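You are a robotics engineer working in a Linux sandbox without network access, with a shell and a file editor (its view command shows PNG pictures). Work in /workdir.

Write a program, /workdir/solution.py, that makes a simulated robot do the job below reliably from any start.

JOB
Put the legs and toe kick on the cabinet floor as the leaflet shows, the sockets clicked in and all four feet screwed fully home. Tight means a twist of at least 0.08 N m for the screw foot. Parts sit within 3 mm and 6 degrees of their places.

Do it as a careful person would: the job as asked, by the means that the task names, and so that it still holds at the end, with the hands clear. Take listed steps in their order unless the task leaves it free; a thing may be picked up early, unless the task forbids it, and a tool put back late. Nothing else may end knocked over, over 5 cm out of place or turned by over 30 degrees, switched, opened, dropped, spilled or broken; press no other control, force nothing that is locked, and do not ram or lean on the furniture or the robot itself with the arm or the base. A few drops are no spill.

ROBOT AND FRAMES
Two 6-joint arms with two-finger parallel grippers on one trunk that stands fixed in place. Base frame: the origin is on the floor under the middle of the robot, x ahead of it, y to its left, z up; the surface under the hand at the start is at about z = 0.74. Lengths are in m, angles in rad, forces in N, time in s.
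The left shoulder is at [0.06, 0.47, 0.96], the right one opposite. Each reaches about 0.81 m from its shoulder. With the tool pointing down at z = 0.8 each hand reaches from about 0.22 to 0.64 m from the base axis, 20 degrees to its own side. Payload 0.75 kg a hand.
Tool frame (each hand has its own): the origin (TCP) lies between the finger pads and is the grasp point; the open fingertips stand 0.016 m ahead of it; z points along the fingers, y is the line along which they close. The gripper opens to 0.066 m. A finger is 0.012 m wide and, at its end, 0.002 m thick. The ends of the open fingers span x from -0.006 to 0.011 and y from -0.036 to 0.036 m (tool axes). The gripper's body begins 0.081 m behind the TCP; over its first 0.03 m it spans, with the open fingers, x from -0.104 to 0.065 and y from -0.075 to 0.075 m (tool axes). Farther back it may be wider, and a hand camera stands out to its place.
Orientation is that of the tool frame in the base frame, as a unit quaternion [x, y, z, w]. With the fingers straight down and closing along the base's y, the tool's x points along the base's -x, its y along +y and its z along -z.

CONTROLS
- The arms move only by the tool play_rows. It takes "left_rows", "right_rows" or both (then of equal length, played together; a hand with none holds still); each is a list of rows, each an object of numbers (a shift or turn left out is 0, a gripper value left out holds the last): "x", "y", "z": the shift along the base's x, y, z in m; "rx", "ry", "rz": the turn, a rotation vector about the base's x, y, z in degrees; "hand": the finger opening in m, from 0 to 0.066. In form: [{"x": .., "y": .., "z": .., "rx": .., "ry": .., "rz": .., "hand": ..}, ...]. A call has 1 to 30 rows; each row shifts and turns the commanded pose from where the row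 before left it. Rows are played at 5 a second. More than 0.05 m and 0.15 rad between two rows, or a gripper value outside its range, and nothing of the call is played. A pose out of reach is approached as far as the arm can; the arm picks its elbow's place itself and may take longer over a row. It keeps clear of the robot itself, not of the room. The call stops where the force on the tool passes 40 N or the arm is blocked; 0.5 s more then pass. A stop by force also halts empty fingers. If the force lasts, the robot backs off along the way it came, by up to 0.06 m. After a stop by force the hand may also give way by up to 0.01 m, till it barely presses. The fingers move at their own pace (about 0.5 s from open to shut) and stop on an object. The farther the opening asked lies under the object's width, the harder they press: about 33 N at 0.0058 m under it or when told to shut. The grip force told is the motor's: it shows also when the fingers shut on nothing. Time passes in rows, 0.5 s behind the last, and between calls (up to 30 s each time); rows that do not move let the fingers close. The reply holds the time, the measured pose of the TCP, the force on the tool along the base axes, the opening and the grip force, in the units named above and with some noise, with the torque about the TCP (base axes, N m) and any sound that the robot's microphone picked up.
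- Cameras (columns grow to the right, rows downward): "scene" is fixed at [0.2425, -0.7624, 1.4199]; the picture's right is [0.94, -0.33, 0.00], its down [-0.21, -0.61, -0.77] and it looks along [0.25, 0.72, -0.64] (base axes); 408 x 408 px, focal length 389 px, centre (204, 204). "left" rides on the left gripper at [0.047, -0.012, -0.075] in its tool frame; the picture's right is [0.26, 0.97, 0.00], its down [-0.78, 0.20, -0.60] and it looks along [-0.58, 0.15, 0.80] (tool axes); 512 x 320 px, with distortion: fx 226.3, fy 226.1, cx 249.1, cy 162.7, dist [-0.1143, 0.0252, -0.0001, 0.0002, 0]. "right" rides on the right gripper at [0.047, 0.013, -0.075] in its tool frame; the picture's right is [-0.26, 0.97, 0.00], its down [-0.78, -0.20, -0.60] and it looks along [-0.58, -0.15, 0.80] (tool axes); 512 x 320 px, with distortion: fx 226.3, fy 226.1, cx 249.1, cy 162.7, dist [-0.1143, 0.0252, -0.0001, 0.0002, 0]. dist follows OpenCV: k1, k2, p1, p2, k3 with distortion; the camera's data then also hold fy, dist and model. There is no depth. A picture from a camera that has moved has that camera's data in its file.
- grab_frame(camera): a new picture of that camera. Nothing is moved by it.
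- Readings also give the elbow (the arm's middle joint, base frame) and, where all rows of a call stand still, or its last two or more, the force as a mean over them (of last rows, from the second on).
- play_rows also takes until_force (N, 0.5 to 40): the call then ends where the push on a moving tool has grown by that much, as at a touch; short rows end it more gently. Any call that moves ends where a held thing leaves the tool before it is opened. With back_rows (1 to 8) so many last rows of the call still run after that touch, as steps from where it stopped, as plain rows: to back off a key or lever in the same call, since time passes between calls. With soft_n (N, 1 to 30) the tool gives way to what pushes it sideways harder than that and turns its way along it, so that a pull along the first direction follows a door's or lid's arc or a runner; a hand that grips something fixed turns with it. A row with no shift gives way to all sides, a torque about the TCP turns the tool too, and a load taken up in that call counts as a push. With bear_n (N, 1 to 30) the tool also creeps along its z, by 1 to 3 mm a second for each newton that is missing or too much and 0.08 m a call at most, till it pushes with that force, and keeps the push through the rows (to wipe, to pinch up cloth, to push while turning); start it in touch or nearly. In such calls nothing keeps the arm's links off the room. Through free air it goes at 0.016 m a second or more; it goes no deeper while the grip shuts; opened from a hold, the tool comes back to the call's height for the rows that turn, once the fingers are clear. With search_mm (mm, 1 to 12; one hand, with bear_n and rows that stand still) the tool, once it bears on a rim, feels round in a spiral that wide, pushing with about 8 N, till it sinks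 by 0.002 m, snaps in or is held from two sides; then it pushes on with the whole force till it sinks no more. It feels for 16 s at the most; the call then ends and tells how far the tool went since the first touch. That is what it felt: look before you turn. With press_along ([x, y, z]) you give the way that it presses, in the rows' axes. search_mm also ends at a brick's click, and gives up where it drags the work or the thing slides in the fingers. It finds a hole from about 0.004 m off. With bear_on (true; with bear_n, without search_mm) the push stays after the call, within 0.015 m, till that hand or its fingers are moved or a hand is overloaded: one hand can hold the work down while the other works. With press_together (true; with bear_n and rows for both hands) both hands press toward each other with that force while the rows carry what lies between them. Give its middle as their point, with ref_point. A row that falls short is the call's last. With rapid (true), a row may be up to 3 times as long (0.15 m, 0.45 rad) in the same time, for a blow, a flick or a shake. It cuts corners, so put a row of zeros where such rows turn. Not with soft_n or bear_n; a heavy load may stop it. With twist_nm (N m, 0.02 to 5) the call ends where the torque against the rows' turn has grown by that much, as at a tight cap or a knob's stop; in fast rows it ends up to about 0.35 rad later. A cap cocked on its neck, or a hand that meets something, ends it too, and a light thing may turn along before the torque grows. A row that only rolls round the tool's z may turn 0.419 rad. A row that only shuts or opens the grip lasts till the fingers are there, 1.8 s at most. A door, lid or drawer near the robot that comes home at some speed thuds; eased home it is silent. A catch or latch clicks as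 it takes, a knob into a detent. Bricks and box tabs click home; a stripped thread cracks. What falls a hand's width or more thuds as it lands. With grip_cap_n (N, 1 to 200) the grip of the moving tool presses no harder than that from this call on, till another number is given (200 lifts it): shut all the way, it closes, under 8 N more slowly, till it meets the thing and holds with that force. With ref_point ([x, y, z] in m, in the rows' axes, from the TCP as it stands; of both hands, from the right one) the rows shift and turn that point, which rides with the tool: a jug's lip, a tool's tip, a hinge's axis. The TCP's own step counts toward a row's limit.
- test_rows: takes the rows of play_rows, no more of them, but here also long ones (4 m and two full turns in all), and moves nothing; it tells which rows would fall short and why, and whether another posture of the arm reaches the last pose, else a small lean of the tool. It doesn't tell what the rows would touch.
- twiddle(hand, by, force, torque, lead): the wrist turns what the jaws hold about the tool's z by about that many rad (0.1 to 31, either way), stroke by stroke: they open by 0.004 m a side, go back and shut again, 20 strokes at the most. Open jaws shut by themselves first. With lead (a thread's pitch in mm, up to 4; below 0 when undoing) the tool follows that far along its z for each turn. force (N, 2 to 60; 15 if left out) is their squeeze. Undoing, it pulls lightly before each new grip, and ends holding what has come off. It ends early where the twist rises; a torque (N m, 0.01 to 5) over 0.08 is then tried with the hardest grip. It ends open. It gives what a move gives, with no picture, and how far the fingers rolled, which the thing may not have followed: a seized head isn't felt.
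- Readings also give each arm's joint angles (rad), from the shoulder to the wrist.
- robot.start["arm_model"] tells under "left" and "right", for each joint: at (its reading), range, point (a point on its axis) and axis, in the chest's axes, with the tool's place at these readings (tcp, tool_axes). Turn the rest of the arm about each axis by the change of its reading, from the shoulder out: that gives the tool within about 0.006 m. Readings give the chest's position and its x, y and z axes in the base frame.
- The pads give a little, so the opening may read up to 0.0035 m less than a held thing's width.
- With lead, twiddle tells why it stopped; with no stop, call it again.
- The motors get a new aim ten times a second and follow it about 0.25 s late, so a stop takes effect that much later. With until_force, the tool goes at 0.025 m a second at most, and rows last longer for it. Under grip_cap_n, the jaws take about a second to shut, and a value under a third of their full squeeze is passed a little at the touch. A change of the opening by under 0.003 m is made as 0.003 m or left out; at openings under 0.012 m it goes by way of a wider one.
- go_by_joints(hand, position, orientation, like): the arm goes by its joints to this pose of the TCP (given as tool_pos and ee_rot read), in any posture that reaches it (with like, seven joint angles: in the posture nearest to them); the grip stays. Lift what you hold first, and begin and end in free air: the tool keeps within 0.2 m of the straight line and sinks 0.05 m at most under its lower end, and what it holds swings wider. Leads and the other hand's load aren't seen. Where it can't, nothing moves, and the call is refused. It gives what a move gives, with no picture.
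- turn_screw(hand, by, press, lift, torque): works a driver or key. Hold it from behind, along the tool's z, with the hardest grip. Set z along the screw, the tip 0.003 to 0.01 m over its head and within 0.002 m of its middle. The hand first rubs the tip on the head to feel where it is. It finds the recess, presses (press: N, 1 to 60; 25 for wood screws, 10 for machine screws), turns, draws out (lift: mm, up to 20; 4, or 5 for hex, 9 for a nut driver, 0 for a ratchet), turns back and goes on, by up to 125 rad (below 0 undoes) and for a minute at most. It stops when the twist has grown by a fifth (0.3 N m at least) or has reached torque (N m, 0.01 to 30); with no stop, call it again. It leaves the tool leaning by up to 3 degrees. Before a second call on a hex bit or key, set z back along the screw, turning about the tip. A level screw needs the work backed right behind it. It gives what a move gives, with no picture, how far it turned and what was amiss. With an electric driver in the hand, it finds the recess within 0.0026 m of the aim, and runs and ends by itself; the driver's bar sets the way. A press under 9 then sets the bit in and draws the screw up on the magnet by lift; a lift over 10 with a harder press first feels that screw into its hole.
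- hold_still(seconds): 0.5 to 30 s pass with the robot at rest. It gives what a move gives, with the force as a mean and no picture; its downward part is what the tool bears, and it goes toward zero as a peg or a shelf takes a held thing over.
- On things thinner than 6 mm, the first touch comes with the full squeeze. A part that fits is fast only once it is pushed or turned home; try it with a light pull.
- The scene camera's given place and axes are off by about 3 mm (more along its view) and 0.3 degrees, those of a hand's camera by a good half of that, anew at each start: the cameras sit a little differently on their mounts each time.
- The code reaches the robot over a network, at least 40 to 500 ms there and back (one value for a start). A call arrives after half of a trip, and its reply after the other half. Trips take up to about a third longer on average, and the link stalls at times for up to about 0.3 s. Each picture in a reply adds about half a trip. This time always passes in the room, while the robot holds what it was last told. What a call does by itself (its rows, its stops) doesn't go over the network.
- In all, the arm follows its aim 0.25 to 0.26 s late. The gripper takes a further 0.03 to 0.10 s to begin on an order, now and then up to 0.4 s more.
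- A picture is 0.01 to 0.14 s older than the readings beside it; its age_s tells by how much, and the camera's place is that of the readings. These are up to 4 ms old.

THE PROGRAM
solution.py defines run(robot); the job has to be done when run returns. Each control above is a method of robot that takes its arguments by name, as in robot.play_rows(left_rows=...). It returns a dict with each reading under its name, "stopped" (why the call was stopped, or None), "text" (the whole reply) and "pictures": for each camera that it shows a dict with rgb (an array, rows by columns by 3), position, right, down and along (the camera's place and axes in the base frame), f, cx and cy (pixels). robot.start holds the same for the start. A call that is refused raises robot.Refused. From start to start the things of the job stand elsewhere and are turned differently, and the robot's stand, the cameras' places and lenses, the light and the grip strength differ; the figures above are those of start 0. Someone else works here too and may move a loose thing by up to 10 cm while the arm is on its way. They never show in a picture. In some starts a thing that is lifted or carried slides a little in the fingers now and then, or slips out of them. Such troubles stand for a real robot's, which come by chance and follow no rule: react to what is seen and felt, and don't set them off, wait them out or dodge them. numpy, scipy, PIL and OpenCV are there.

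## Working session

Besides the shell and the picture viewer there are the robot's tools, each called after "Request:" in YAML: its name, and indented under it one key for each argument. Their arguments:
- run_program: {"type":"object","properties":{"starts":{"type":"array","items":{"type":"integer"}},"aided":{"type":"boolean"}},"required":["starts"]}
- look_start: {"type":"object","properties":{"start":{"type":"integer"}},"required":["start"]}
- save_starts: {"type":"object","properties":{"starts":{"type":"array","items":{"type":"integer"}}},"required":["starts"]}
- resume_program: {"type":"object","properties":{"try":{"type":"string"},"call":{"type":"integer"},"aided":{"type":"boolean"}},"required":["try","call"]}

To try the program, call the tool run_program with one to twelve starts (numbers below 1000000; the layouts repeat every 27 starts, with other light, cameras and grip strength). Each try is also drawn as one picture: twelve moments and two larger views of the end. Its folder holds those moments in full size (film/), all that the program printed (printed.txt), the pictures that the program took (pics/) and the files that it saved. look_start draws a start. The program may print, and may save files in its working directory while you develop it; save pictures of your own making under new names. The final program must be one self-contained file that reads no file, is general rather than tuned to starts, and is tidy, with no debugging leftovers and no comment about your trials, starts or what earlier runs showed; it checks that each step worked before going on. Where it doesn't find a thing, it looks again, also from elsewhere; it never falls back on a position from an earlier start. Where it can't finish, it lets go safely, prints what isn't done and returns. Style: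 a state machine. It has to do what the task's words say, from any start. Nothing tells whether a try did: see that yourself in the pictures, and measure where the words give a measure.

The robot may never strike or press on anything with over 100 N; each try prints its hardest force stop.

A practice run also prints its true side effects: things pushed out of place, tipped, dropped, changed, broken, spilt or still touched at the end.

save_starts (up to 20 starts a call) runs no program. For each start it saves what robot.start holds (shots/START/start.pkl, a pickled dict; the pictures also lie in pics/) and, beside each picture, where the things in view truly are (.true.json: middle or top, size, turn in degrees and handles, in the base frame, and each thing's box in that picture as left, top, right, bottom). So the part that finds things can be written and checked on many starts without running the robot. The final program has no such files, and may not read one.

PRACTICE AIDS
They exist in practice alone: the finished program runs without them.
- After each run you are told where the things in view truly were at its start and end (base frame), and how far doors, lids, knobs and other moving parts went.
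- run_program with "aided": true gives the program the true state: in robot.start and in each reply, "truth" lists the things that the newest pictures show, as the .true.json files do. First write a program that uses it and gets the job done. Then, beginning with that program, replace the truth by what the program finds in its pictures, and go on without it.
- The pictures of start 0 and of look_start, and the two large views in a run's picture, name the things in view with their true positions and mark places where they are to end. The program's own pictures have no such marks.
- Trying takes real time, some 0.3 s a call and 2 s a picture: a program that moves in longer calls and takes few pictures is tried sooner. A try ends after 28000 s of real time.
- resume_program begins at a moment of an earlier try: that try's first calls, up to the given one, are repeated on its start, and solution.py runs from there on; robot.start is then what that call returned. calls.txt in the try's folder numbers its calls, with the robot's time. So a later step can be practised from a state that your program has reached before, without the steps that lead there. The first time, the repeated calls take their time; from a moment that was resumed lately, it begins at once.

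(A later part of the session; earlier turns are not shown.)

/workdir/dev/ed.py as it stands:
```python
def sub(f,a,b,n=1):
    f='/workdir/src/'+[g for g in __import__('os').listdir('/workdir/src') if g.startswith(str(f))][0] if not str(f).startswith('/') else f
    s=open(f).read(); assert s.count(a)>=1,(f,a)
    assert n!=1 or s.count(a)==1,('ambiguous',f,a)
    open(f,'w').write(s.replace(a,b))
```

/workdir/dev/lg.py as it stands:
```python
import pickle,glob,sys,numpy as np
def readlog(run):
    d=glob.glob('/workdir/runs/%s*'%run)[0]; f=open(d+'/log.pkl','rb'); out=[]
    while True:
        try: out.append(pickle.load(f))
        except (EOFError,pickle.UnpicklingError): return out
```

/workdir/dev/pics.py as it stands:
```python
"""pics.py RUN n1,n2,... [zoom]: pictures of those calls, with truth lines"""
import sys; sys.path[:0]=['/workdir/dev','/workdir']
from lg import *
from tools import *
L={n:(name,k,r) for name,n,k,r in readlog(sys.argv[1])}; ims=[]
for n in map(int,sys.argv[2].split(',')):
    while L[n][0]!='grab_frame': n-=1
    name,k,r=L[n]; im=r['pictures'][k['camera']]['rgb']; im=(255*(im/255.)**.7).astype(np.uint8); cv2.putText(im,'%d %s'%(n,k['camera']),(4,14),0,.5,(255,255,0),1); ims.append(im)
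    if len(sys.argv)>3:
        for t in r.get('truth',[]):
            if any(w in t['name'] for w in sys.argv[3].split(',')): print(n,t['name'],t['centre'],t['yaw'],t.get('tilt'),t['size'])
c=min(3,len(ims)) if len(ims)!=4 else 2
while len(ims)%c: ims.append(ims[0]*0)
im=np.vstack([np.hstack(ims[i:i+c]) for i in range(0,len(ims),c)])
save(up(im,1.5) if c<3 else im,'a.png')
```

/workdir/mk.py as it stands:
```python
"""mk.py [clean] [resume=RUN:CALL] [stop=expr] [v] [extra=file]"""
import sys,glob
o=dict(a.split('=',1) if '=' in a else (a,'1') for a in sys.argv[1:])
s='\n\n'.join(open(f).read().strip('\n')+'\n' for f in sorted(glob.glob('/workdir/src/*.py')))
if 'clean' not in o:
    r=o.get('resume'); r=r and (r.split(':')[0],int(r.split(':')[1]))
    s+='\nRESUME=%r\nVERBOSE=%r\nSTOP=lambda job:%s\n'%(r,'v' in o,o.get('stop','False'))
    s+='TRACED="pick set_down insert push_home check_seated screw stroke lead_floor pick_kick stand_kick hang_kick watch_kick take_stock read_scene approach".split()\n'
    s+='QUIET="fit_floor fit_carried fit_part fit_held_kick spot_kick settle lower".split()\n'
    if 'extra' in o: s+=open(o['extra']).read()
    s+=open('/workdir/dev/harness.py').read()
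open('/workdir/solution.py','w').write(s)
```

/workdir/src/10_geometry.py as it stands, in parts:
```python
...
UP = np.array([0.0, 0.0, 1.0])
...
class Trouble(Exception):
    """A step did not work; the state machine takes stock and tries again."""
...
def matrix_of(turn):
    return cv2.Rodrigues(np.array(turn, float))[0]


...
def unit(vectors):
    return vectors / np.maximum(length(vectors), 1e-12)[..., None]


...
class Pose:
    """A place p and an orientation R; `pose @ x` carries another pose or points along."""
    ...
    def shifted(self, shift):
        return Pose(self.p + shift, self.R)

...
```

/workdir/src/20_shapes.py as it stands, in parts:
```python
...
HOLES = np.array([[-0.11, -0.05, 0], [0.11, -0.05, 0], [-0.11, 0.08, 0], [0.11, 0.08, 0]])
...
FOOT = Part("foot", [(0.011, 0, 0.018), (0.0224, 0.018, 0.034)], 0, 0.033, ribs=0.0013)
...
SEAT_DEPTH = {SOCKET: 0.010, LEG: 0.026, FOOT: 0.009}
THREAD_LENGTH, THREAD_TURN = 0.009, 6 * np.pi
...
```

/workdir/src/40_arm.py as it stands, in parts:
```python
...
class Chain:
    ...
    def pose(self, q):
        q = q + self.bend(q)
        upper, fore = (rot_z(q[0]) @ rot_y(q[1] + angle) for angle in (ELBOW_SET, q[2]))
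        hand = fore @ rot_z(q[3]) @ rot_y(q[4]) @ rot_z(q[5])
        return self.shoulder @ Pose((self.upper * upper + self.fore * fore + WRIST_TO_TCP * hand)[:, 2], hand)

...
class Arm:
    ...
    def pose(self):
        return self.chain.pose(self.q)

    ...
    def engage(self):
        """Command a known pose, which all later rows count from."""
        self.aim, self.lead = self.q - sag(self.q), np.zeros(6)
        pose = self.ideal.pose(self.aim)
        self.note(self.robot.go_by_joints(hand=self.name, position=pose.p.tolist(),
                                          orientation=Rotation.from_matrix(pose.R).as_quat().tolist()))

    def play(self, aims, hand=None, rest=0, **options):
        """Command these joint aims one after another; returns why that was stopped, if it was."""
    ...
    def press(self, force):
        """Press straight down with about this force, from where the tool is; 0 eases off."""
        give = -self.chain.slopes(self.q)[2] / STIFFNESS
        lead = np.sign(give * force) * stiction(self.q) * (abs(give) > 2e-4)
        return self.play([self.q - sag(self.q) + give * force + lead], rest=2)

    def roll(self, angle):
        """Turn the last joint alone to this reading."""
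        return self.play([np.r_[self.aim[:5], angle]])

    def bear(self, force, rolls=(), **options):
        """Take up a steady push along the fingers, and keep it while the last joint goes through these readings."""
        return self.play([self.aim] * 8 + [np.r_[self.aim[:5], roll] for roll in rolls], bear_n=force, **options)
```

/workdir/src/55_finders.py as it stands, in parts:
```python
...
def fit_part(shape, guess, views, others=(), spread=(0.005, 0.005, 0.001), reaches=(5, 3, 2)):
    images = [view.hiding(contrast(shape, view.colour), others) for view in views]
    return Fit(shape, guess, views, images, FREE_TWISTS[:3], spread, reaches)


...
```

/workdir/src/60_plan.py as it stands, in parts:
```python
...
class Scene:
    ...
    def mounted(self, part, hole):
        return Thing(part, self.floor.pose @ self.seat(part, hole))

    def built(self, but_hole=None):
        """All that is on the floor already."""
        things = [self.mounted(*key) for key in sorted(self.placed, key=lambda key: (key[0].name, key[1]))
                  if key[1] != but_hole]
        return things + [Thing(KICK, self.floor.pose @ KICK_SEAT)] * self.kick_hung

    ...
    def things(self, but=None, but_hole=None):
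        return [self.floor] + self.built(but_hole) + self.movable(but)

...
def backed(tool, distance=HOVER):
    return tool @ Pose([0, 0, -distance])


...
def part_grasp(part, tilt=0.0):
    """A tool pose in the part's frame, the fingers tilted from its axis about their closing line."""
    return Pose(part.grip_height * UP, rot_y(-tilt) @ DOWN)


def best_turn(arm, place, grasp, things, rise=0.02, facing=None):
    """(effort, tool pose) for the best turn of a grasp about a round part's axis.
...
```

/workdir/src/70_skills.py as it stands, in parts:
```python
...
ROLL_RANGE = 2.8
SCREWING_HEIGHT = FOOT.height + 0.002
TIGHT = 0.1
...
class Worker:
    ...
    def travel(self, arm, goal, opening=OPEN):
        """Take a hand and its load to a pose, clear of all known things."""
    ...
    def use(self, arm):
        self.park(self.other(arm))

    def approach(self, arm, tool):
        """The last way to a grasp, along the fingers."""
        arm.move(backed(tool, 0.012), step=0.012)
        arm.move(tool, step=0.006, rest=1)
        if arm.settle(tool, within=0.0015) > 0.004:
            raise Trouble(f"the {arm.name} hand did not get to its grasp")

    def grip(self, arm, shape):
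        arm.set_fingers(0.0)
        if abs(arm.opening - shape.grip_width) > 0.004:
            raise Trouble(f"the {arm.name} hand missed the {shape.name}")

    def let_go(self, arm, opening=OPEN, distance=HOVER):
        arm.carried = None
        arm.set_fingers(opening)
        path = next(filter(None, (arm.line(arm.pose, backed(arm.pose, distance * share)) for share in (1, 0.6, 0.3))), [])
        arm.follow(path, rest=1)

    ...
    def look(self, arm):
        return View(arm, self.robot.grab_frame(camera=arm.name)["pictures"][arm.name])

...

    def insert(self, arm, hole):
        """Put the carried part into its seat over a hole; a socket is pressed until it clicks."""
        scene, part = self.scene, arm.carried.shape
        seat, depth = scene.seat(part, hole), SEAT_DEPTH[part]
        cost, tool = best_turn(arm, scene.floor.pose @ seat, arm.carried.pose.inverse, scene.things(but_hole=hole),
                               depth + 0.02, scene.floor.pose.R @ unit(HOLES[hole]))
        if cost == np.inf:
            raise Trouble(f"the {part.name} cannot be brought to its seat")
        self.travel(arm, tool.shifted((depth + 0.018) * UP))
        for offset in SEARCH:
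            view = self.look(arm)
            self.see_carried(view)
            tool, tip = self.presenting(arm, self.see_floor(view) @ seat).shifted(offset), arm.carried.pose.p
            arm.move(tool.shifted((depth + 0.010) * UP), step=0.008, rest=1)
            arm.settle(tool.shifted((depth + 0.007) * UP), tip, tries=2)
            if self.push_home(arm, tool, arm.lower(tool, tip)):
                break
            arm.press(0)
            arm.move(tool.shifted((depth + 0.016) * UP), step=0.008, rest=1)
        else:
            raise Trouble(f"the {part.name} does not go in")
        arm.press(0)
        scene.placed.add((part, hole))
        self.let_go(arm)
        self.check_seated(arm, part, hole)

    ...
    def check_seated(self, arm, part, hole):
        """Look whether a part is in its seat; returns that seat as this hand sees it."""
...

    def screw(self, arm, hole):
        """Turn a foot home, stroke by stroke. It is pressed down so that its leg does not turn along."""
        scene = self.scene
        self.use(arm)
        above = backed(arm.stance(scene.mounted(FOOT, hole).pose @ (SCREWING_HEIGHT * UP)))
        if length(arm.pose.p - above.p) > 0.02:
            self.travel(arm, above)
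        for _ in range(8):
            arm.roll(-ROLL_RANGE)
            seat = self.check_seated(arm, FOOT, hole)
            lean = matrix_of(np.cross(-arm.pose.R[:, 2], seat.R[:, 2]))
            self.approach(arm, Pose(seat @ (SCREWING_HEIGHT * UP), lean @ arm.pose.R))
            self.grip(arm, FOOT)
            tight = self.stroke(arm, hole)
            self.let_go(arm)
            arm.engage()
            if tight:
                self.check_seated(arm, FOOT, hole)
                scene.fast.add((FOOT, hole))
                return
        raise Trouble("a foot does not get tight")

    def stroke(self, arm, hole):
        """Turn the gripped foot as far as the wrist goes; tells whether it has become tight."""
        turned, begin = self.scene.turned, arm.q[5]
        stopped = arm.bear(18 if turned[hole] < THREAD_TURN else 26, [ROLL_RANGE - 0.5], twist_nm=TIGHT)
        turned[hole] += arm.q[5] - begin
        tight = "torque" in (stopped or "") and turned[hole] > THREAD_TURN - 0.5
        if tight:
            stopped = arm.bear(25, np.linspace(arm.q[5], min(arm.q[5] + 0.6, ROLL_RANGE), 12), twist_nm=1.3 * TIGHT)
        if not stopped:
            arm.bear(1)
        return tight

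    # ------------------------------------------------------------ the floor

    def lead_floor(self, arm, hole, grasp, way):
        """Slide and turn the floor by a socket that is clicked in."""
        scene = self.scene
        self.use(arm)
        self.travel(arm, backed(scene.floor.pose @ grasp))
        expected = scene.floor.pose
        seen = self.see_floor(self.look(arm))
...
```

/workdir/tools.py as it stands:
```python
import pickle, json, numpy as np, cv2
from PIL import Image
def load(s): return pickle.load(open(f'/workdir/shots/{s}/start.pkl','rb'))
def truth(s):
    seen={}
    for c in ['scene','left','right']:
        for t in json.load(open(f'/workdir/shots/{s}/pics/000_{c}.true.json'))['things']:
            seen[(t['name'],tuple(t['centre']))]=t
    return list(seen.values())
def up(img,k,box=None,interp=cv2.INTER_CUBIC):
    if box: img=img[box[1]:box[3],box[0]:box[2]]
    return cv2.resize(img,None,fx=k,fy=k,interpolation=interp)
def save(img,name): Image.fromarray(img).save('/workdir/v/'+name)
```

```bash
cd /workdir && grep  "STEP\|PRINT\|bear\|fit_part\|lower\|^> \|stopped\|END" runs/031_start1/log.txt | cut -c1-190
```

```text
STEP FEET call 437 t0 cpu0
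> screw R 3 #437
    =fit_part#439 <[ 445.3 -121.8  838.1] y-95.7 l0.1> share 0.96 n 55
    #446 t923 r 25 {'bear_n': 18, 'twist_nm': 0.1} p [ 445.7 -128.3  872. ] F [ 2.1  1.2 21. ] M [-22.  33.   5.] o46.2 
    #447 t925 r 8 {'bear_n': 1} p [ 445.5 -128.8  872.1] F [-7.4 -7.6  7.5] M [ 6. -7.  0.] o46.2 
    =fit_part#452 <[ 448.9 -118.2  836.9] y-95.1 l0.0> share 0.99 n 57
    #457 t945 r 25 {'bear_n': 18, 'twist_nm': 0.1} p [ 448.6 -123.6  869.5] F [-3.1 -2.  19. ] M [-20.  29.   0.] o46.2 
    #458 t947 r 8 {'bear_n': 1} p [ 448.4 -124.5  869.5] F [-8.6 -7.1  7.7] M [ 21. -37.   6.] o46.2 
    =fit_part#463 <[ 452.3 -114.3  833.8] y-94.6 l0.0> share 1.00 n 58
    #467 t966 r 25 {'bear_n': 18, 'twist_nm': 0.1} p [ 450.3 -122.4  868.2] F [ 5.6  6.8 23.1] M [-21.  37.   0.] o46.2 
    #468 t968 r 8 {'bear_n': 1} p [ 450.2 -123.2  868.6] F [-8.4 -6.2  7. ] M [ 20. -29.   6.] o46.2 
    =fit_part#473 <[ 453.6 -112.6  831.8] y-94.4 l0.0> share 0.93 n 54
    #477 t986 r 25 {'bear_n': 18, 'twist_nm': 0.1} p [ 451.8 -124.   865.7] F [-9.  -8.2 -3.6] M [ 22. -32.  -1.] o45.9 stopped in row 22 (right hand): the torque grew by the amount asked; t
    #478 t989 r 20 {'bear_n': 25, 'twist_nm': 0.13} p [ 455.7 -121.8  864.8] F [-10.1  -8.8  -3. ] M [ 33. -44.  -4.] o46.2 stopped in row 12 (right hand): the torque grew by the amount aske
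    =fit_part#482 <[ 456.  -108.5  829. ] y-93.9 l0.0> share 0.97 n 56
STEP FEET call 482 t993 cpu0
> pick R foot@<[ 308.3 -311.7  739.5] y0.0 l0.0> <[ 308.3 -311.7  772.5] y-150.0 l0.0> #482
  =fit_part#485 <[ 307.5 -311.1  740. ] y0.0 l0.0> share 0.75 n 43
> insert R 1 #489
  =lower#497 0.6
    =fit_part#502 <[ 325.9 -101.7  839.8] y-93.9 l0.0> share 1.00 n 43
STEP FEET call 502 t1028 cpu1
> screw R 1 #502
PRINT FEET: the cabinet floor is not where it was
STEP RECOVER call 504 t1030 cpu1
END call 504 t1030 cpu1
```

```bash
cd /workdir && sed -n 1,48p runs/031_start1/log.txt | cut -c1-170; tail -12 runs/031_start1/log.txt | cut -c1-170; python dev/pics.py 031 439,502,504,482
```

```text
STEP FEET call 437 t0 cpu0
> screw R 3 #437
  #438 t908 r 5  p [ 445.  -131.8  926.4] F [14.5 13.  -1.1] M [-4. -4.  0.] o66.0 
  > check_seated R foot 3 #438
    =fit_floor#439 <[375.7  -4.8 739.4] y-95.7 l0.1> share 0.99 n 77
    =fit_part#439 <[ 445.3 -121.8  838.1] y-95.7 l0.1> share 0.96 n 55
    = <[ 444.4 -122.1  838.5] y-95.7 l0.1>
  > approach R <[ 444.5 -122.1  874.5] y19.7 l0.1> #439
    #440 t909 r 4  p [ 441.6 -134.6  889.9] F [2.9 0.8 5.2] M [-15.  29.   0.] o66.0 
    #441 t911 r 5  p [ 440.6 -133.5  878.2] F [3.6 2.4 5.6] M [-29.  17.   5.] o66.0 
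      #442 t912 r 3  p [ 440.8 -135.6  874.2] F [2.5 2.6 3.7] M [-29.  19.  -6.] o66.0 
      #443 t914 r 3  p [ 442.2 -136.1  878. ] F [ 2.2  2.  -6.6] M [16. -4. -1.] o66.0 
      #444 t915 r 3  p [ 442.  -133.3  878.6] F [-9.3 -8.9  0.8] M [-13.  -2.   4.] o66.0 
    =settle#444 1.3
  #445 t916 r 4  p [ 442.5 -132.8  879. ] F [-17.2 -17.    0. ] M [13. -8.  2.] o46.2 
  > stroke R 3 #445
    #446 t923 r 25 {'bear_n': 18, 'twist_nm': 0.1} p [ 445.7 -128.3  872. ] F [ 2.1  1.2 21. ] M [-22.  33.   5.] o46.2 
    #447 t925 r 8 {'bear_n': 1} p [ 445.5 -128.8  872.1] F [-7.4 -7.6  7.5] M [ 6. -7.  0.] o46.2 
    = False
  #448 t926 r 4  p [ 443.2 -130.4  863.6] F [5.2 4.1 4.2] M [-28.  17.   0.] o66.0 
  #449 t928 r 5  p [ 437.4 -135.2  914.1] F [-1.2 -1.6 -7.8] M [ 19. -25.   2.] o66.0 
  #450 t929 r 0  p [ 437.7 -135.2  914.6] F [-1.4 -0.8 -2.4] M [16. -8.  0.] o66.0 
  #451 t933 r 17  p [ 438.  -134.5  915.3] F [5.  5.6 2.3] M [-28.  16.   2.] o66.0 
  > check_seated R foot 3 #451
    =fit_floor#452 <[378.3  -0.9 739.6] y-95.1 l0.0> share 1.00 n 59
    =fit_part#452 <[ 448.9 -118.2  836.9] y-95.1 l0.0> share 0.99 n 57
    = <[ 448.1 -117.6  836.2] y-95.1 l0.0>
  > approach R <[ 448.1 -117.6  872.2] y19.9 l0.0> #452
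    #453 t934 r 3  p [ 444.5 -129.2  889.1] F [-14.6 -11.1   0.1] M [-13.  31.  -9.] o66.0 
    #454 t936 r 5  p [ 446.5 -131.   873.6] F [2.4 2.7 4.6] M [-21.  22.   3.] o66.0 
      #455 t937 r 3  p [ 446.2 -129.6  876.8] F [-4.1 -4.9 -6.2] M [  9. -25.   0.] o66.0 
    =settle#455 1.0
  #456 t939 r 4  p [ 446.2 -129.3  877.3] F [-0.1 -0.5  0.1] M [  2. -25.   1.] o45.9 
  > stroke R 3 #456
    #457 t945 r 25 {'bear_n': 18, 'twist_nm': 0.1} p [ 448.6 -123.6  869.5] F [-3.1 -2.  19. ] M [-20.  29.   0.] o46.2 
    #458 t947 r 8 {'bear_n': 1} p [ 448.4 -124.5  869.5] F [-8.6 -7.1  7.7] M [ 21. -37.   6.] o46.2 
    = False
  #459 t948 r 4  p [ 447.2 -125.8  862.8] F [-2.1 -0.7  2.9] M [ 16. -30.   5.] o66.0 
  #460 t950 r 5  p [ 438.2 -134.3  896.9] F [-3.2 -2.  -6.8] M [ 14. -32.   4.] o66.0 
  #461 t951 r 0  p [ 438.9 -133.7  897.6] F [ 5.8  5.3 -0.6] M [8. 6. 1.] o66.0 
  #462 t955 r 17  p [ 438.3 -135.1  896.3] F [ 5.4  4.4 -0.5] M [-16.  27.  -4.] o66.0 
  > check_seated R foot 3 #462
    =fit_floor#463 <[380.4   2.4 739.7] y-94.6 l0.0> share 0.97 n 37
    =fit_part#463 <[ 452.3 -114.3  833.8] y-94.6 l0.0> share 1.00 n 58
    = <[ 451.3 -113.6  833.9] y-94.6 l0.0>
  > approach R <[ 451.3 -113.6  869.9] y19.8 l0.0> #463
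    #464 t956 r 2  p [ 449.  -125.8  886.5] F [-17.7 -15.   -1.7] M [ 31. -16.  -2.] o66.0 
    #465 t958 r 5  p [ 449.8 -125.5  875. ] F [1.2 1.8 5. ] M [-11.  22.   3.] o66.0 
  > check_seated R foot 1 #501
    =fit_floor#502 <[384.6   5.9 739.5] y-93.9 l0.0> share 0.99 n 135
    =fit_part#502 <[ 325.9 -101.7  839.8] y-93.9 l0.0> share 1.00 n 43
    = <[ 327.4 -100.4  838.6] y-93.9 l0.0>
STEP FEET call 502 t1028 cpu1
> screw R 1 #502
  #503 t1030 r 10  p [ 325.4 -115.   925.7] F [ 1.1  2.  -5.3] M [  4. -15.   3.] o66.0 
  > check_seated R foot 1 #503
    =fit_floor#504 <[384.6   5.8 740. ] y-93.7 l0.0> share 1.00 n 16
PRINT FEET: the cabinet floor is not where it was
STEP RECOVER call 504 t1030 cpu1
END call 504 t1030 cpu1
```

View /workdir/v/a.png

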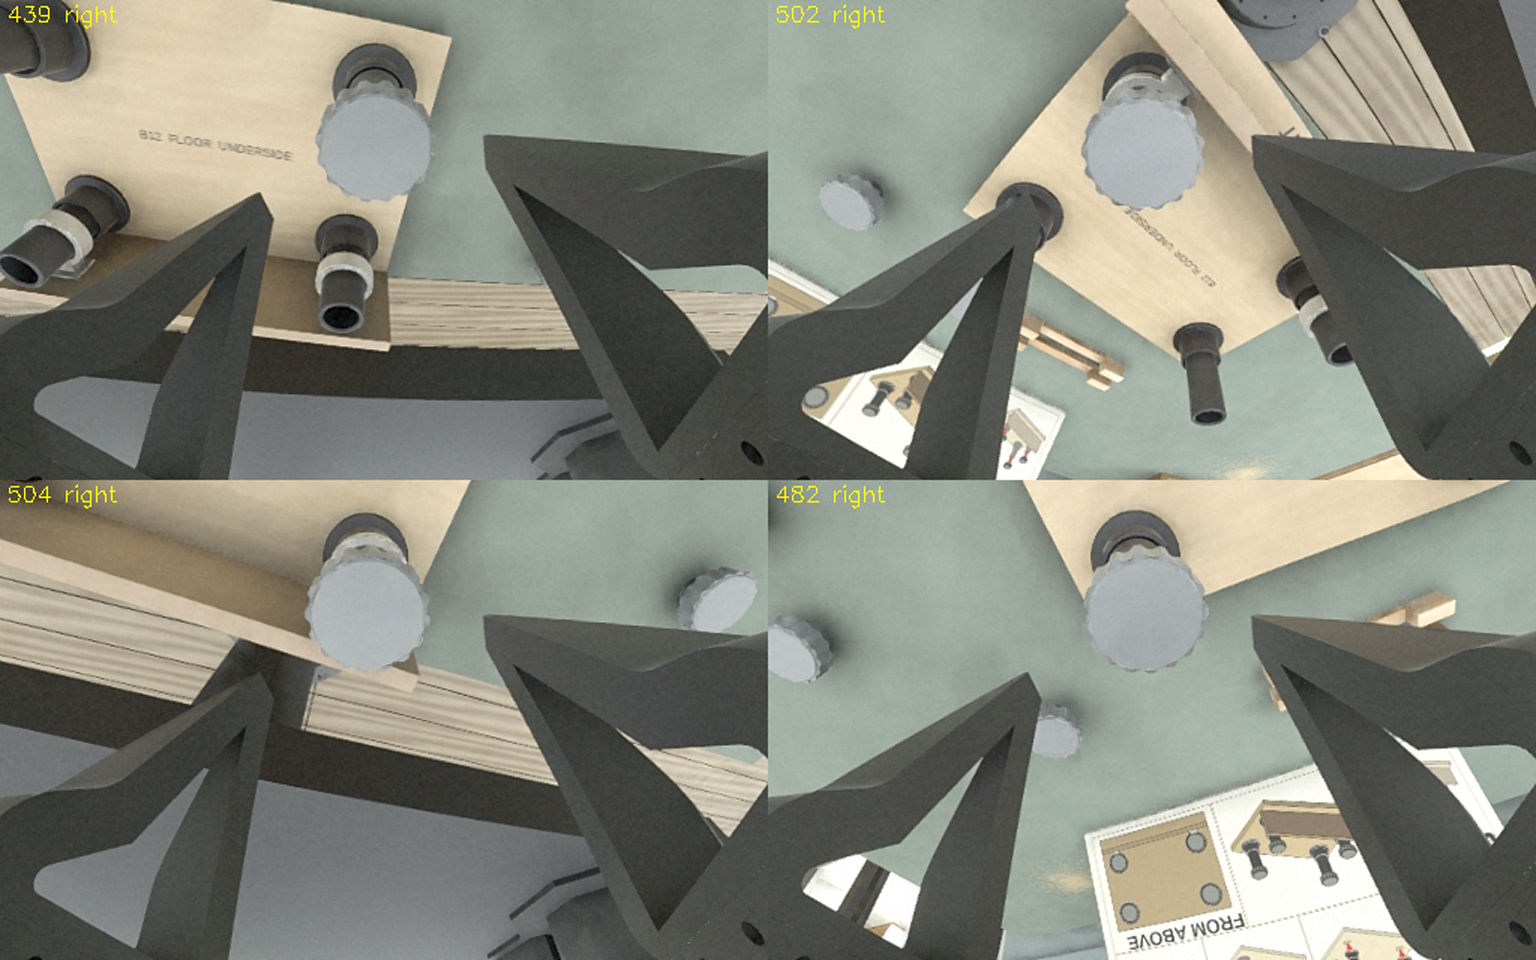

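```bash
cd /workdir && python - <<'EOF'
exec(open('/workdir/dev/ed.py').read())
sub(40,'''    def bear(self, force, rolls=(), **options):
        """Take up a steady push along the fingers, and keep it while the last joint goes through these readings."""
        return self.play([self.aim] * 8 + [np.r_[self.aim[:5], roll] for roll in rolls], bear_n=force, **options)
''','''    def turn_pressing(self, force, rolls, twist):
        """Keep up a push along the fingers while the last joint goes through these readings, or until it meets a twist."""
        return self.press(0.7 * force) or self.play([self.aim] * 3 + [np.r_[self.aim[:5], roll] for roll in rolls],
                                                    bear_n=force, twist_nm=twist)
''')
s=open('/workdir/src/70_skills.py').read()
a=s.index('    def screw(self'); b=s.index('    # ------------------------------------------------------------ the floor')
s=s[:a]+'''    def screw(self, arm, hole):
        """Turn a foot home, stroke by stroke. It is pressed down so that its leg does not turn along."""
        scene = self.scene
        self.use(arm)
        above = backed(self.seating(arm, FOOT, hole, part_grasp(FOOT)))
        self.travel(arm, above)
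        self.check_seated(arm, FOOT, hole)
        for _ in range(8):
            arm.roll(-ROLL_RANGE)
            seat = scene.mounted(FOOT, hole).pose
            fit = fit_part(FOOT, seat, [self.look(arm)], scene.built(but_hole=hole))
            if fit.share < 0.5:
                raise Trouble("a foot is not in its seat")
            shift, lean = (fit.pose.p - seat.p) * [1, 1, 0], matrix_of(np.cross(UP, arm.pose.R[:, 2]))
            scene.floor.pose = scene.floor.pose.shifted(shift)
            self.approach(arm, Pose(seat.p + shift + SCREWING_HEIGHT * UP, lean @ arm.pose.R))
            self.grip(arm, FOOT)
            tight = self.stroke(arm, hole)
            self.let_go(arm)
            arm.engage()
            if tight:
                self.travel(arm, above)
                self.check_seated(arm, FOOT, hole)
                scene.fast.add((FOOT, hole))
                return
        raise Trouble("a foot does not get tight")

    def stroke(self, arm, hole):
        """Turn the gripped foot as far as the wrist goes; tells whether it has become tight."""
        turned, begin = self.scene.turned, arm.q[5]
        stopped = arm.turn_pressing(18 if turned[hole] < THREAD_TURN else 26, [ROLL_RANGE - 0.5], TIGHT)
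        turned[hole] += arm.q[5] - begin
        tight = "torque" in (stopped or "") and turned[hole] > THREAD_TURN - 0.5
        if tight:
            arm.turn_pressing(25, np.linspace(arm.q[5], min(arm.q[5] + 0.6, ROLL_RANGE), 12), 1.3 * TIGHT)
        arm.press(0)
        return tight

'''+s[b:]
open('/workdir/src/70_skills.py','w').write(s)
sub(70,'''    def insert(self, arm, hole):
        """Put the carried part into its seat over a hole; a socket is pressed until it clicks."""
        scene, part = self.scene, arm.carried.shape
        seat, depth = scene.seat(part, hole), SEAT_DEPTH[part]
        cost, tool = best_turn(arm, scene.floor.pose @ seat, arm.carried.pose.inverse, scene.things(but_hole=hole),
                               depth + 0.02, scene.floor.pose.R @ unit(HOLES[hole]))
        if cost == np.inf:
            raise Trouble(f"the {part.name} cannot be brought to its seat")
        self.travel(arm, tool.shifted((depth + 0.018) * UP))
''','''    def seating(self, arm, part, hole, grasp):
        """The tool pose that holds a part in its seat, turned so that the camera looks across the floor."""
        scene = self.scene
        cost, tool = best_turn(arm, scene.mounted(part, hole).pose, grasp, scene.things(but_hole=hole),
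                               SEAT_DEPTH[part] + 0.02, scene.floor.pose.R @ unit(HOLES[hole]))
        if cost == np.inf:
            raise Trouble(f"the seat of a {part.name} is out of reach")
        return tool

    def insert(self, arm, hole):
        """Put the carried part into its seat over a hole; a socket is pressed until it clicks."""
        scene, part = self.scene, arm.carried.shape
        seat, depth = scene.seat(part, hole), SEAT_DEPTH[part]
        self.travel(arm, self.seating(arm, part, hole, arm.carried.pose.inverse).shifted((depth + 0.018) * UP))
''')
EOF
python mk.py v resume=029_start1:437 "stop=job.troubles>0"
```

```text
(no output)
```

Request:
resume_program:
  try: "029_start1"
  call: 437
  aided: true

```text
start 1: the program ran to its end; ended at 1598 s after 370 calls; force stops 4, the hardest at 40 N; side effects: none; picture: runs/032_start1/film.png
truly, at the start (base frame, m): cabinet floor middle [0.411, 0.032, 0.749], turned -94.0 degrees; cabinet leg middle [0.43, 0.315, 0.782], turned -47.0 degrees; cabinet leg middle [0.7, 0.186, 0.782], turned 9.0 degrees; cabinet leg middle [0.364, -0.226, 0.782], turned -89.0 degrees; cabinet leg middle [0.612, -0.189, 0.782], turned 178.0 degrees; toe kick middle [0.621, 0.02, 0.781], turned -90.0 degrees; leg socket middle [0.353, 0.32, 0.76], turned -18.0 degrees; leg socket middle [0.402, 0.449, 0.76], turned -118.0 degrees; leg socket middle [0.549, 0.245, 0.76], turned -70.0 degrees; leg socket middle [0.678, 0.31, 0.76], turned 173.0 degrees; screw foot middle [0.38, -0.36, 0.757], turned -117.0 degrees; screw foot middle [0.463, -0.224, 0.757], turned 177.0 degrees; screw foot middle [0.298, -0.313, 0.757], turned -62.0 degrees; screw foot middle [0.539, -0.234,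 0.757], turned 169.0 degrees
truly, at the end (base frame, m): cabinet floor middle [0.37, -0.006, 0.749], turned -96.0 degrees; cabinet leg middle [0.461, 0.094, 0.806], turned 171.0 degrees; cabinet leg middle [0.332, 0.108, 0.806], turned -100.0 degrees; cabinet leg middle [0.438, -0.124, 0.806], turned -131.0 degrees; cabinet leg middle [0.308, -0.11, 0.806], turned 44.0 degrees; toe kick middle [0.309, 0.0, 0.799], turned -96.0 degrees; leg socket middle [0.332, 0.109, 0.768], turned -53.0 degrees; leg socket middle [0.437, -0.124, 0.768], turned -137.0 degrees; leg socket middle [0.461, 0.095, 0.768], turned -167.0 degrees; leg socket middle [0.308, -0.11, 0.768], turned 106.0 degrees; screw foot middle [0.461, 0.094, 0.847], turned 55.0 degrees; screw foot middle [0.438, -0.124, 0.847], turned -180.0 degrees; screw foot middle [0.308, -0.11, 0.847], turned 134.0 degrees; screw foot middle [0.332, 0.108, 0.847], turned 54.0 degrees
troubles 0 calls 807
```

```bash
cd /workdir && grep  "STEP\|PRINT\|bear\|fit_part\|lower\|^> \|stopped\|END" runs/032_start1/log.txt | cut -c1-170
```

```text
STEP FEET call 437 t0 cpu0
> screw R 3 #437
    =fit_part#439 <[ 444.3 -122.9  837.7] y-95.8 l0.0> share 0.90 n 52
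  =fit_part#441 <[ 446.  -122.1  839.2] y-95.8 l0.0> share 0.88 n 51
    #446 t922 r 21 {'bear_n': 18, 'twist_nm': 0.1} p [ 443.2 -133.6  873.3] F [-5.3 -3.7 18.7] M [ 51. -59.  -2.] o46.2 
  =fit_part#452 <[ 446.3 -121.5  836.5] y-95.8 l0.0> share 0.93 n 54
    #457 t942 r 20 {'bear_n': 18, 'twist_nm': 0.1} p [ 442.1 -134.1  870.6] F [12.7 13.  27.5] M [ 3. -2.  1.] o46.2 
  =fit_part#463 <[ 445.9 -122.2  833.6] y-95.8 l0.0> share 0.90 n 52
    #468 t962 r 20 {'bear_n': 18, 'twist_nm': 0.1} p [ 441.9 -133.8  869.1] F [ 1.6  2.1 21.8] M [ 24. -28.   0.] o46.6 
  =fit_part#474 <[ 445.9 -122.3  832. ] y-95.8 l0.0> share 0.91 n 53
    #479 t984 r 20 {'bear_n': 18, 'twist_nm': 0.1} p [ 442.5 -134.1  867.7] F [ 4.7  5.1 25.1] M [ 35. -72.  31.] o46.6 
  =fit_part#485 <[ 446.  -122.   829.8] y-95.8 l0.0> share 0.98 n 57
    #490 t1002 r 20 {'bear_n': 26, 'twist_nm': 0.1} p [ 441.9 -133.8  867.5] F [3.4 3.8 2.2] M [  8. -15.  -3.] o46.6 stopped in row 6 (right hand): the force on the tool
  =fit_part#496 <[ 446.  -122.1  829.9] y-95.8 l0.0> share 0.93 n 54
    #500 t1014 r 4  p [ 442.9 -133.9  868.6] F [3.9 3.6 2. ] M [-4. -5. -4.] o46.6 stopped in row 4 (right hand): the force on the tool passed its limit at 40 N (the read
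  =fit_part#506 <[ 446.2 -121.7  830. ] y-95.8 l0.0> share 0.89 n 51
    #511 t1028 r 21 {'bear_n': 26, 'twist_nm': 0.1} p [ 442.1 -134.1  865.9] F [3.4 2.6 1.4] M [  5. -17.  -6.] o46.6 stopped in row 4 (right hand): the force on the tool
  =fit_part#517 <[ 445.8 -121.8  830. ] y-95.8 l0.0> share 0.84 n 49
    #522 t1042 r 21 {'bear_n': 26, 'twist_nm': 0.1} p [ 441.2 -134.3  867.2] F [-9.5 -7.6 -3.8] M [ 39. -35.  -2.] o46.6 stopped in row 6 (right hand): the torque grew by
    #524 t1045 r 15 {'bear_n': 25, 'twist_nm': 0.13} p [ 441.3 -134.5  866.6] F [4.4 4.6 1.7] M [-11.   3.  -4.] o46.6 stopped in row 7 (right hand): the torque grew by t
    =fit_part#531 <[ 445.  -123.2  829.6] y-95.7 l0.0> share 0.95 n 55
STEP FEET call 531 t1058 cpu1
> pick R foot@<[ 308.3 -311.7  739.5] y0.0 l0.0> <[ 308.3 -311.7  772.5] y-150.0 l0.0> #531
  =fit_part#534 <[ 307.8 -311.3  740.1] y0.0 l0.0> share 0.88 n 50
> insert R 1 #538
  =lower#545 1.3
    =fit_part#550 <[ 313.3 -109.1  839.9] y-95.7 l0.1> share 0.98 n 42
STEP FEET call 550 t1092 cpu1
> screw R 1 #550
    =fit_part#552 <[ 313.5 -110.8  840.3] y-95.8 l0.1> share 0.95 n 41
  =fit_part#554 <[ 317.2 -109.7  839. ] y-95.8 l0.0> share 0.91 n 13
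    #559 t1114 r 20 {'bear_n': 18, 'twist_nm': 0.1} p [ 316.  -123.   874.5] F [ 3.1  7.7 26.4] M [ -1.  -5. -10.] o46.6 
  =fit_part#565 <[ 317.8 -109.1  836.2] y-95.8 l0.0> share 0.88 n 14
    #570 t1135 r 20 {'bear_n': 18, 'twist_nm': 0.1} p [ 316.1 -121.6  869.8] F [-2.8 -0.3 18. ] M [ 55. -21.   1.] o46.6 
  =fit_part#576 <[ 317.2 -110.1  834.2] y-95.8 l0.0> share 0.92 n 12
    #581 t1156 r 20 {'bear_n': 18, 'twist_nm': 0.1} p [ 315.4 -122.2  869.7] F [-0.9  0.1 18. ] M [ 27. -20.  -1.] o46.6 
  =fit_part#587 <[ 317.9 -109.2  831.8] y-95.8 l0.0> share 0.60 n 9
    #592 t1178 r 20 {'bear_n': 18, 'twist_nm': 0.1} p [ 315.8 -121.   867.3] F [ 3.9  8.7 22.3] M [ 10. -13.  13.] o46.2 
  =fit_part#598 <[ 318.8 -109.5  830.3] y-95.8 l0.0> share 0.62 n 9
    #606 t1200 r 21 {'bear_n': 26, 'twist_nm': 0.1} p [ 318.7 -122.8  868.5] F [-0.9 -1.9  0.2] M [28.  2. -9.] o45.9 stopped in row 8 (right hand): the torque grew by th
    #608 t1206 r 15 {'bear_n': 25, 'twist_nm': 0.13} p [ 318.  -124.1  868.1] F [-3.1 -3.2  0.2] M [ 25. -27.  -1.] o45.9 stopped in row 12 (right hand): the torque grew 
    =fit_part#615 <[ 313.7 -110.8  831.6] y-95.7 l0.1> share 1.00 n 39
STEP FEET call 615 t1221 cpu1
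> pick R foot@<[ 547.9 -231.   738.8] y0.0 l0.0> <[ 547.9 -231.   771.8] y-150.0 l0.0> #615
  =fit_part#617 <[ 545.9 -231.   739.2] y0.0 l0.0> share 0.97 n 56
> set_down R <[345.   0. 791.] y180.0 l0.0> <[345.   0. 758.] y0.0 l0.0> #621
  =lower#628 1.8
STEP FEET call 630 t1251 cpu2
> pick L foot@<[345.   0. 758.] y0.0 l0.0> <[345.   0. 791.] y180.0 l0.0> #630
  =fit_part#635 <[345.6   1.1 757.7] y0.0 l0.0> share 0.83 n 48
> insert L 0 #639
  =lower#647 -0.7
    =fit_part#652 <[335.4 109.3 840. ] y-95.8 l0.1> share 0.89 n 39
STEP FEET call 652 t1293 cpu2
> screw L 0 #652
    =fit_part#654 <[335.4 110.3 841.2] y-95.7 l0.1> share 0.95 n 41
  =fit_part#656 <[337.5 109.  839. ] y-95.7 l0.0> share 0.81 n 17
    #662 t1315 l 20 {'bear_n': 18, 'twist_nm': 0.1} p [334.2 106.  872.2] F [-2.7 -1.6 26. ] M [17. 24. 11.] o46.2 
  =fit_part#668 <[337.7 108.1 836.7] y-95.7 l0.0> share 0.84 n 16
    #673 t1337 l 20 {'bear_n': 18, 'twist_nm': 0.1} p [334.2 105.5 871.4] F [ 5.1 -6.9 28. ] M [ 4. 59. 22.] o46.2 
  =fit_part#679 <[336.9 107.3 834.4] y-95.7 l0.0> share 0.89 n 17
    #684 t1357 l 20 {'bear_n': 18, 'twist_nm': 0.1} p [333.7 107.  868.2] F [ 1.4 -1.3 21.3] M [-19.  22.  15.] o46.2 
  =fit_part#690 <[337.5 107.5 832. ] y-95.7 l0.0> share 0.95 n 20
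    #695 t1378 l 20 {'bear_n': 18, 'twist_nm': 0.1} p [334.4 107.  867. ] F [-3.1  5.  -1.7] M [-32. -14.  -2.] o46.2 stopped in row 20 (left hand): the torque grew by th
    #697 t1382 l 15 {'bear_n': 25, 'twist_nm': 0.13} p [334.7 107.4 867. ] F [-3.8  5.8 -1. ] M [-35. -13.  -1.] o46.2 stopped in row 7 (left hand): the torque grew by th
    =fit_part#704 <[335.9 109.3 830.7] y-95.7 l0.0> share 0.97 n 36
STEP FEET call 704 t1397 cpu3
> pick R foot@<[ 390.3 -358.4  738.8] y0.0 l0.0> <[ 390.3 -358.4  771.8] y-165.0 l0.0> #704
  =fit_part#707 <[ 389.2 -358.4  739.2] y0.0 l0.0> share 0.89 n 51
> set_down R <[345.   0. 791.] y-180.0 l0.0> <[345.   0. 758.] y0.0 l0.0> #712
  =lower#718 1.3
STEP FEET call 720 t1433 cpu3
> pick L foot@<[345.   0. 758.] y0.0 l0.0> <[345.   0. 791.] y180.0 l0.0> #720
  =fit_part#725 <[346.7   1.6 757.3] y0.0 l0.0> share 0.78 n 45
> insert L 2 #732
  =lower#740 13.8
  =lower#749 1.2
    =fit_part#754 <[466.4  97.2 837.7] y-95.7 l0.1> share 0.98 n 57
STEP FEET call 754 t1496 cpu4
> screw L 2 #754
    =fit_part#756 <[466.2  97.5 838.9] y-95.7 l0.1> share 0.98 n 57
  =fit_part#758 <[466.8  96.2 838.5] y-95.7 l0.0> share 0.91 n 52
    #763 t1515 l 20 {'bear_n': 18, 'twist_nm': 0.1} p [463.   91.8 873.7] F [ 8.5 -7.3 24.8] M [-23.  57.  16.] o45.9 
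  =fit_part#769 <[466.6  96.5 835.5] y-95.7 l0.0> share 0.88 n 51
    #774 t1535 l 20 {'bear_n': 18, 'twist_nm': 0.1} p [461.9  92.8 870.6] F [ 16.5 -16.2  27.6] M [31. 67. 14.] o45.9 
  =fit_part#780 <[467.   96.3 833.7] y-95.7 l0.0> share 0.95 n 55
    #785 t1555 l 20 {'bear_n': 18, 'twist_nm': 0.1} p [462.9  92.6 868.8] F [ 6.2 -6.5 26.4] M [26. 60. 14.] o46.2 
  =fit_part#791 <[467.   96.2 831.1] y-95.7 l0.0> share 0.91 n 53
    #797 t1577 l 20 {'bear_n': 18, 'twist_nm': 0.1} p [462.8  93.2 866. ] F [-1.7  3.7 -0.8] M [-26.  -2.  -5.] o46.2 stopped in row 19 (left hand): the torque grew by th
    #799 t1580 l 15 {'bear_n': 25, 'twist_nm': 0.13} p [462.8  92.9 865.8] F [-1.1  2.  -0.8] M [-27.  -7.  -2.] o46.2 stopped in row 5 (left hand): the force on the tool
    =fit_part#805 <[466.5  97.3 830.3] y-95.7 l0.0> share 0.97 n 56
STEP CHECK call 805 t1588 cpu4
END call 807 t1597 cpu4
```

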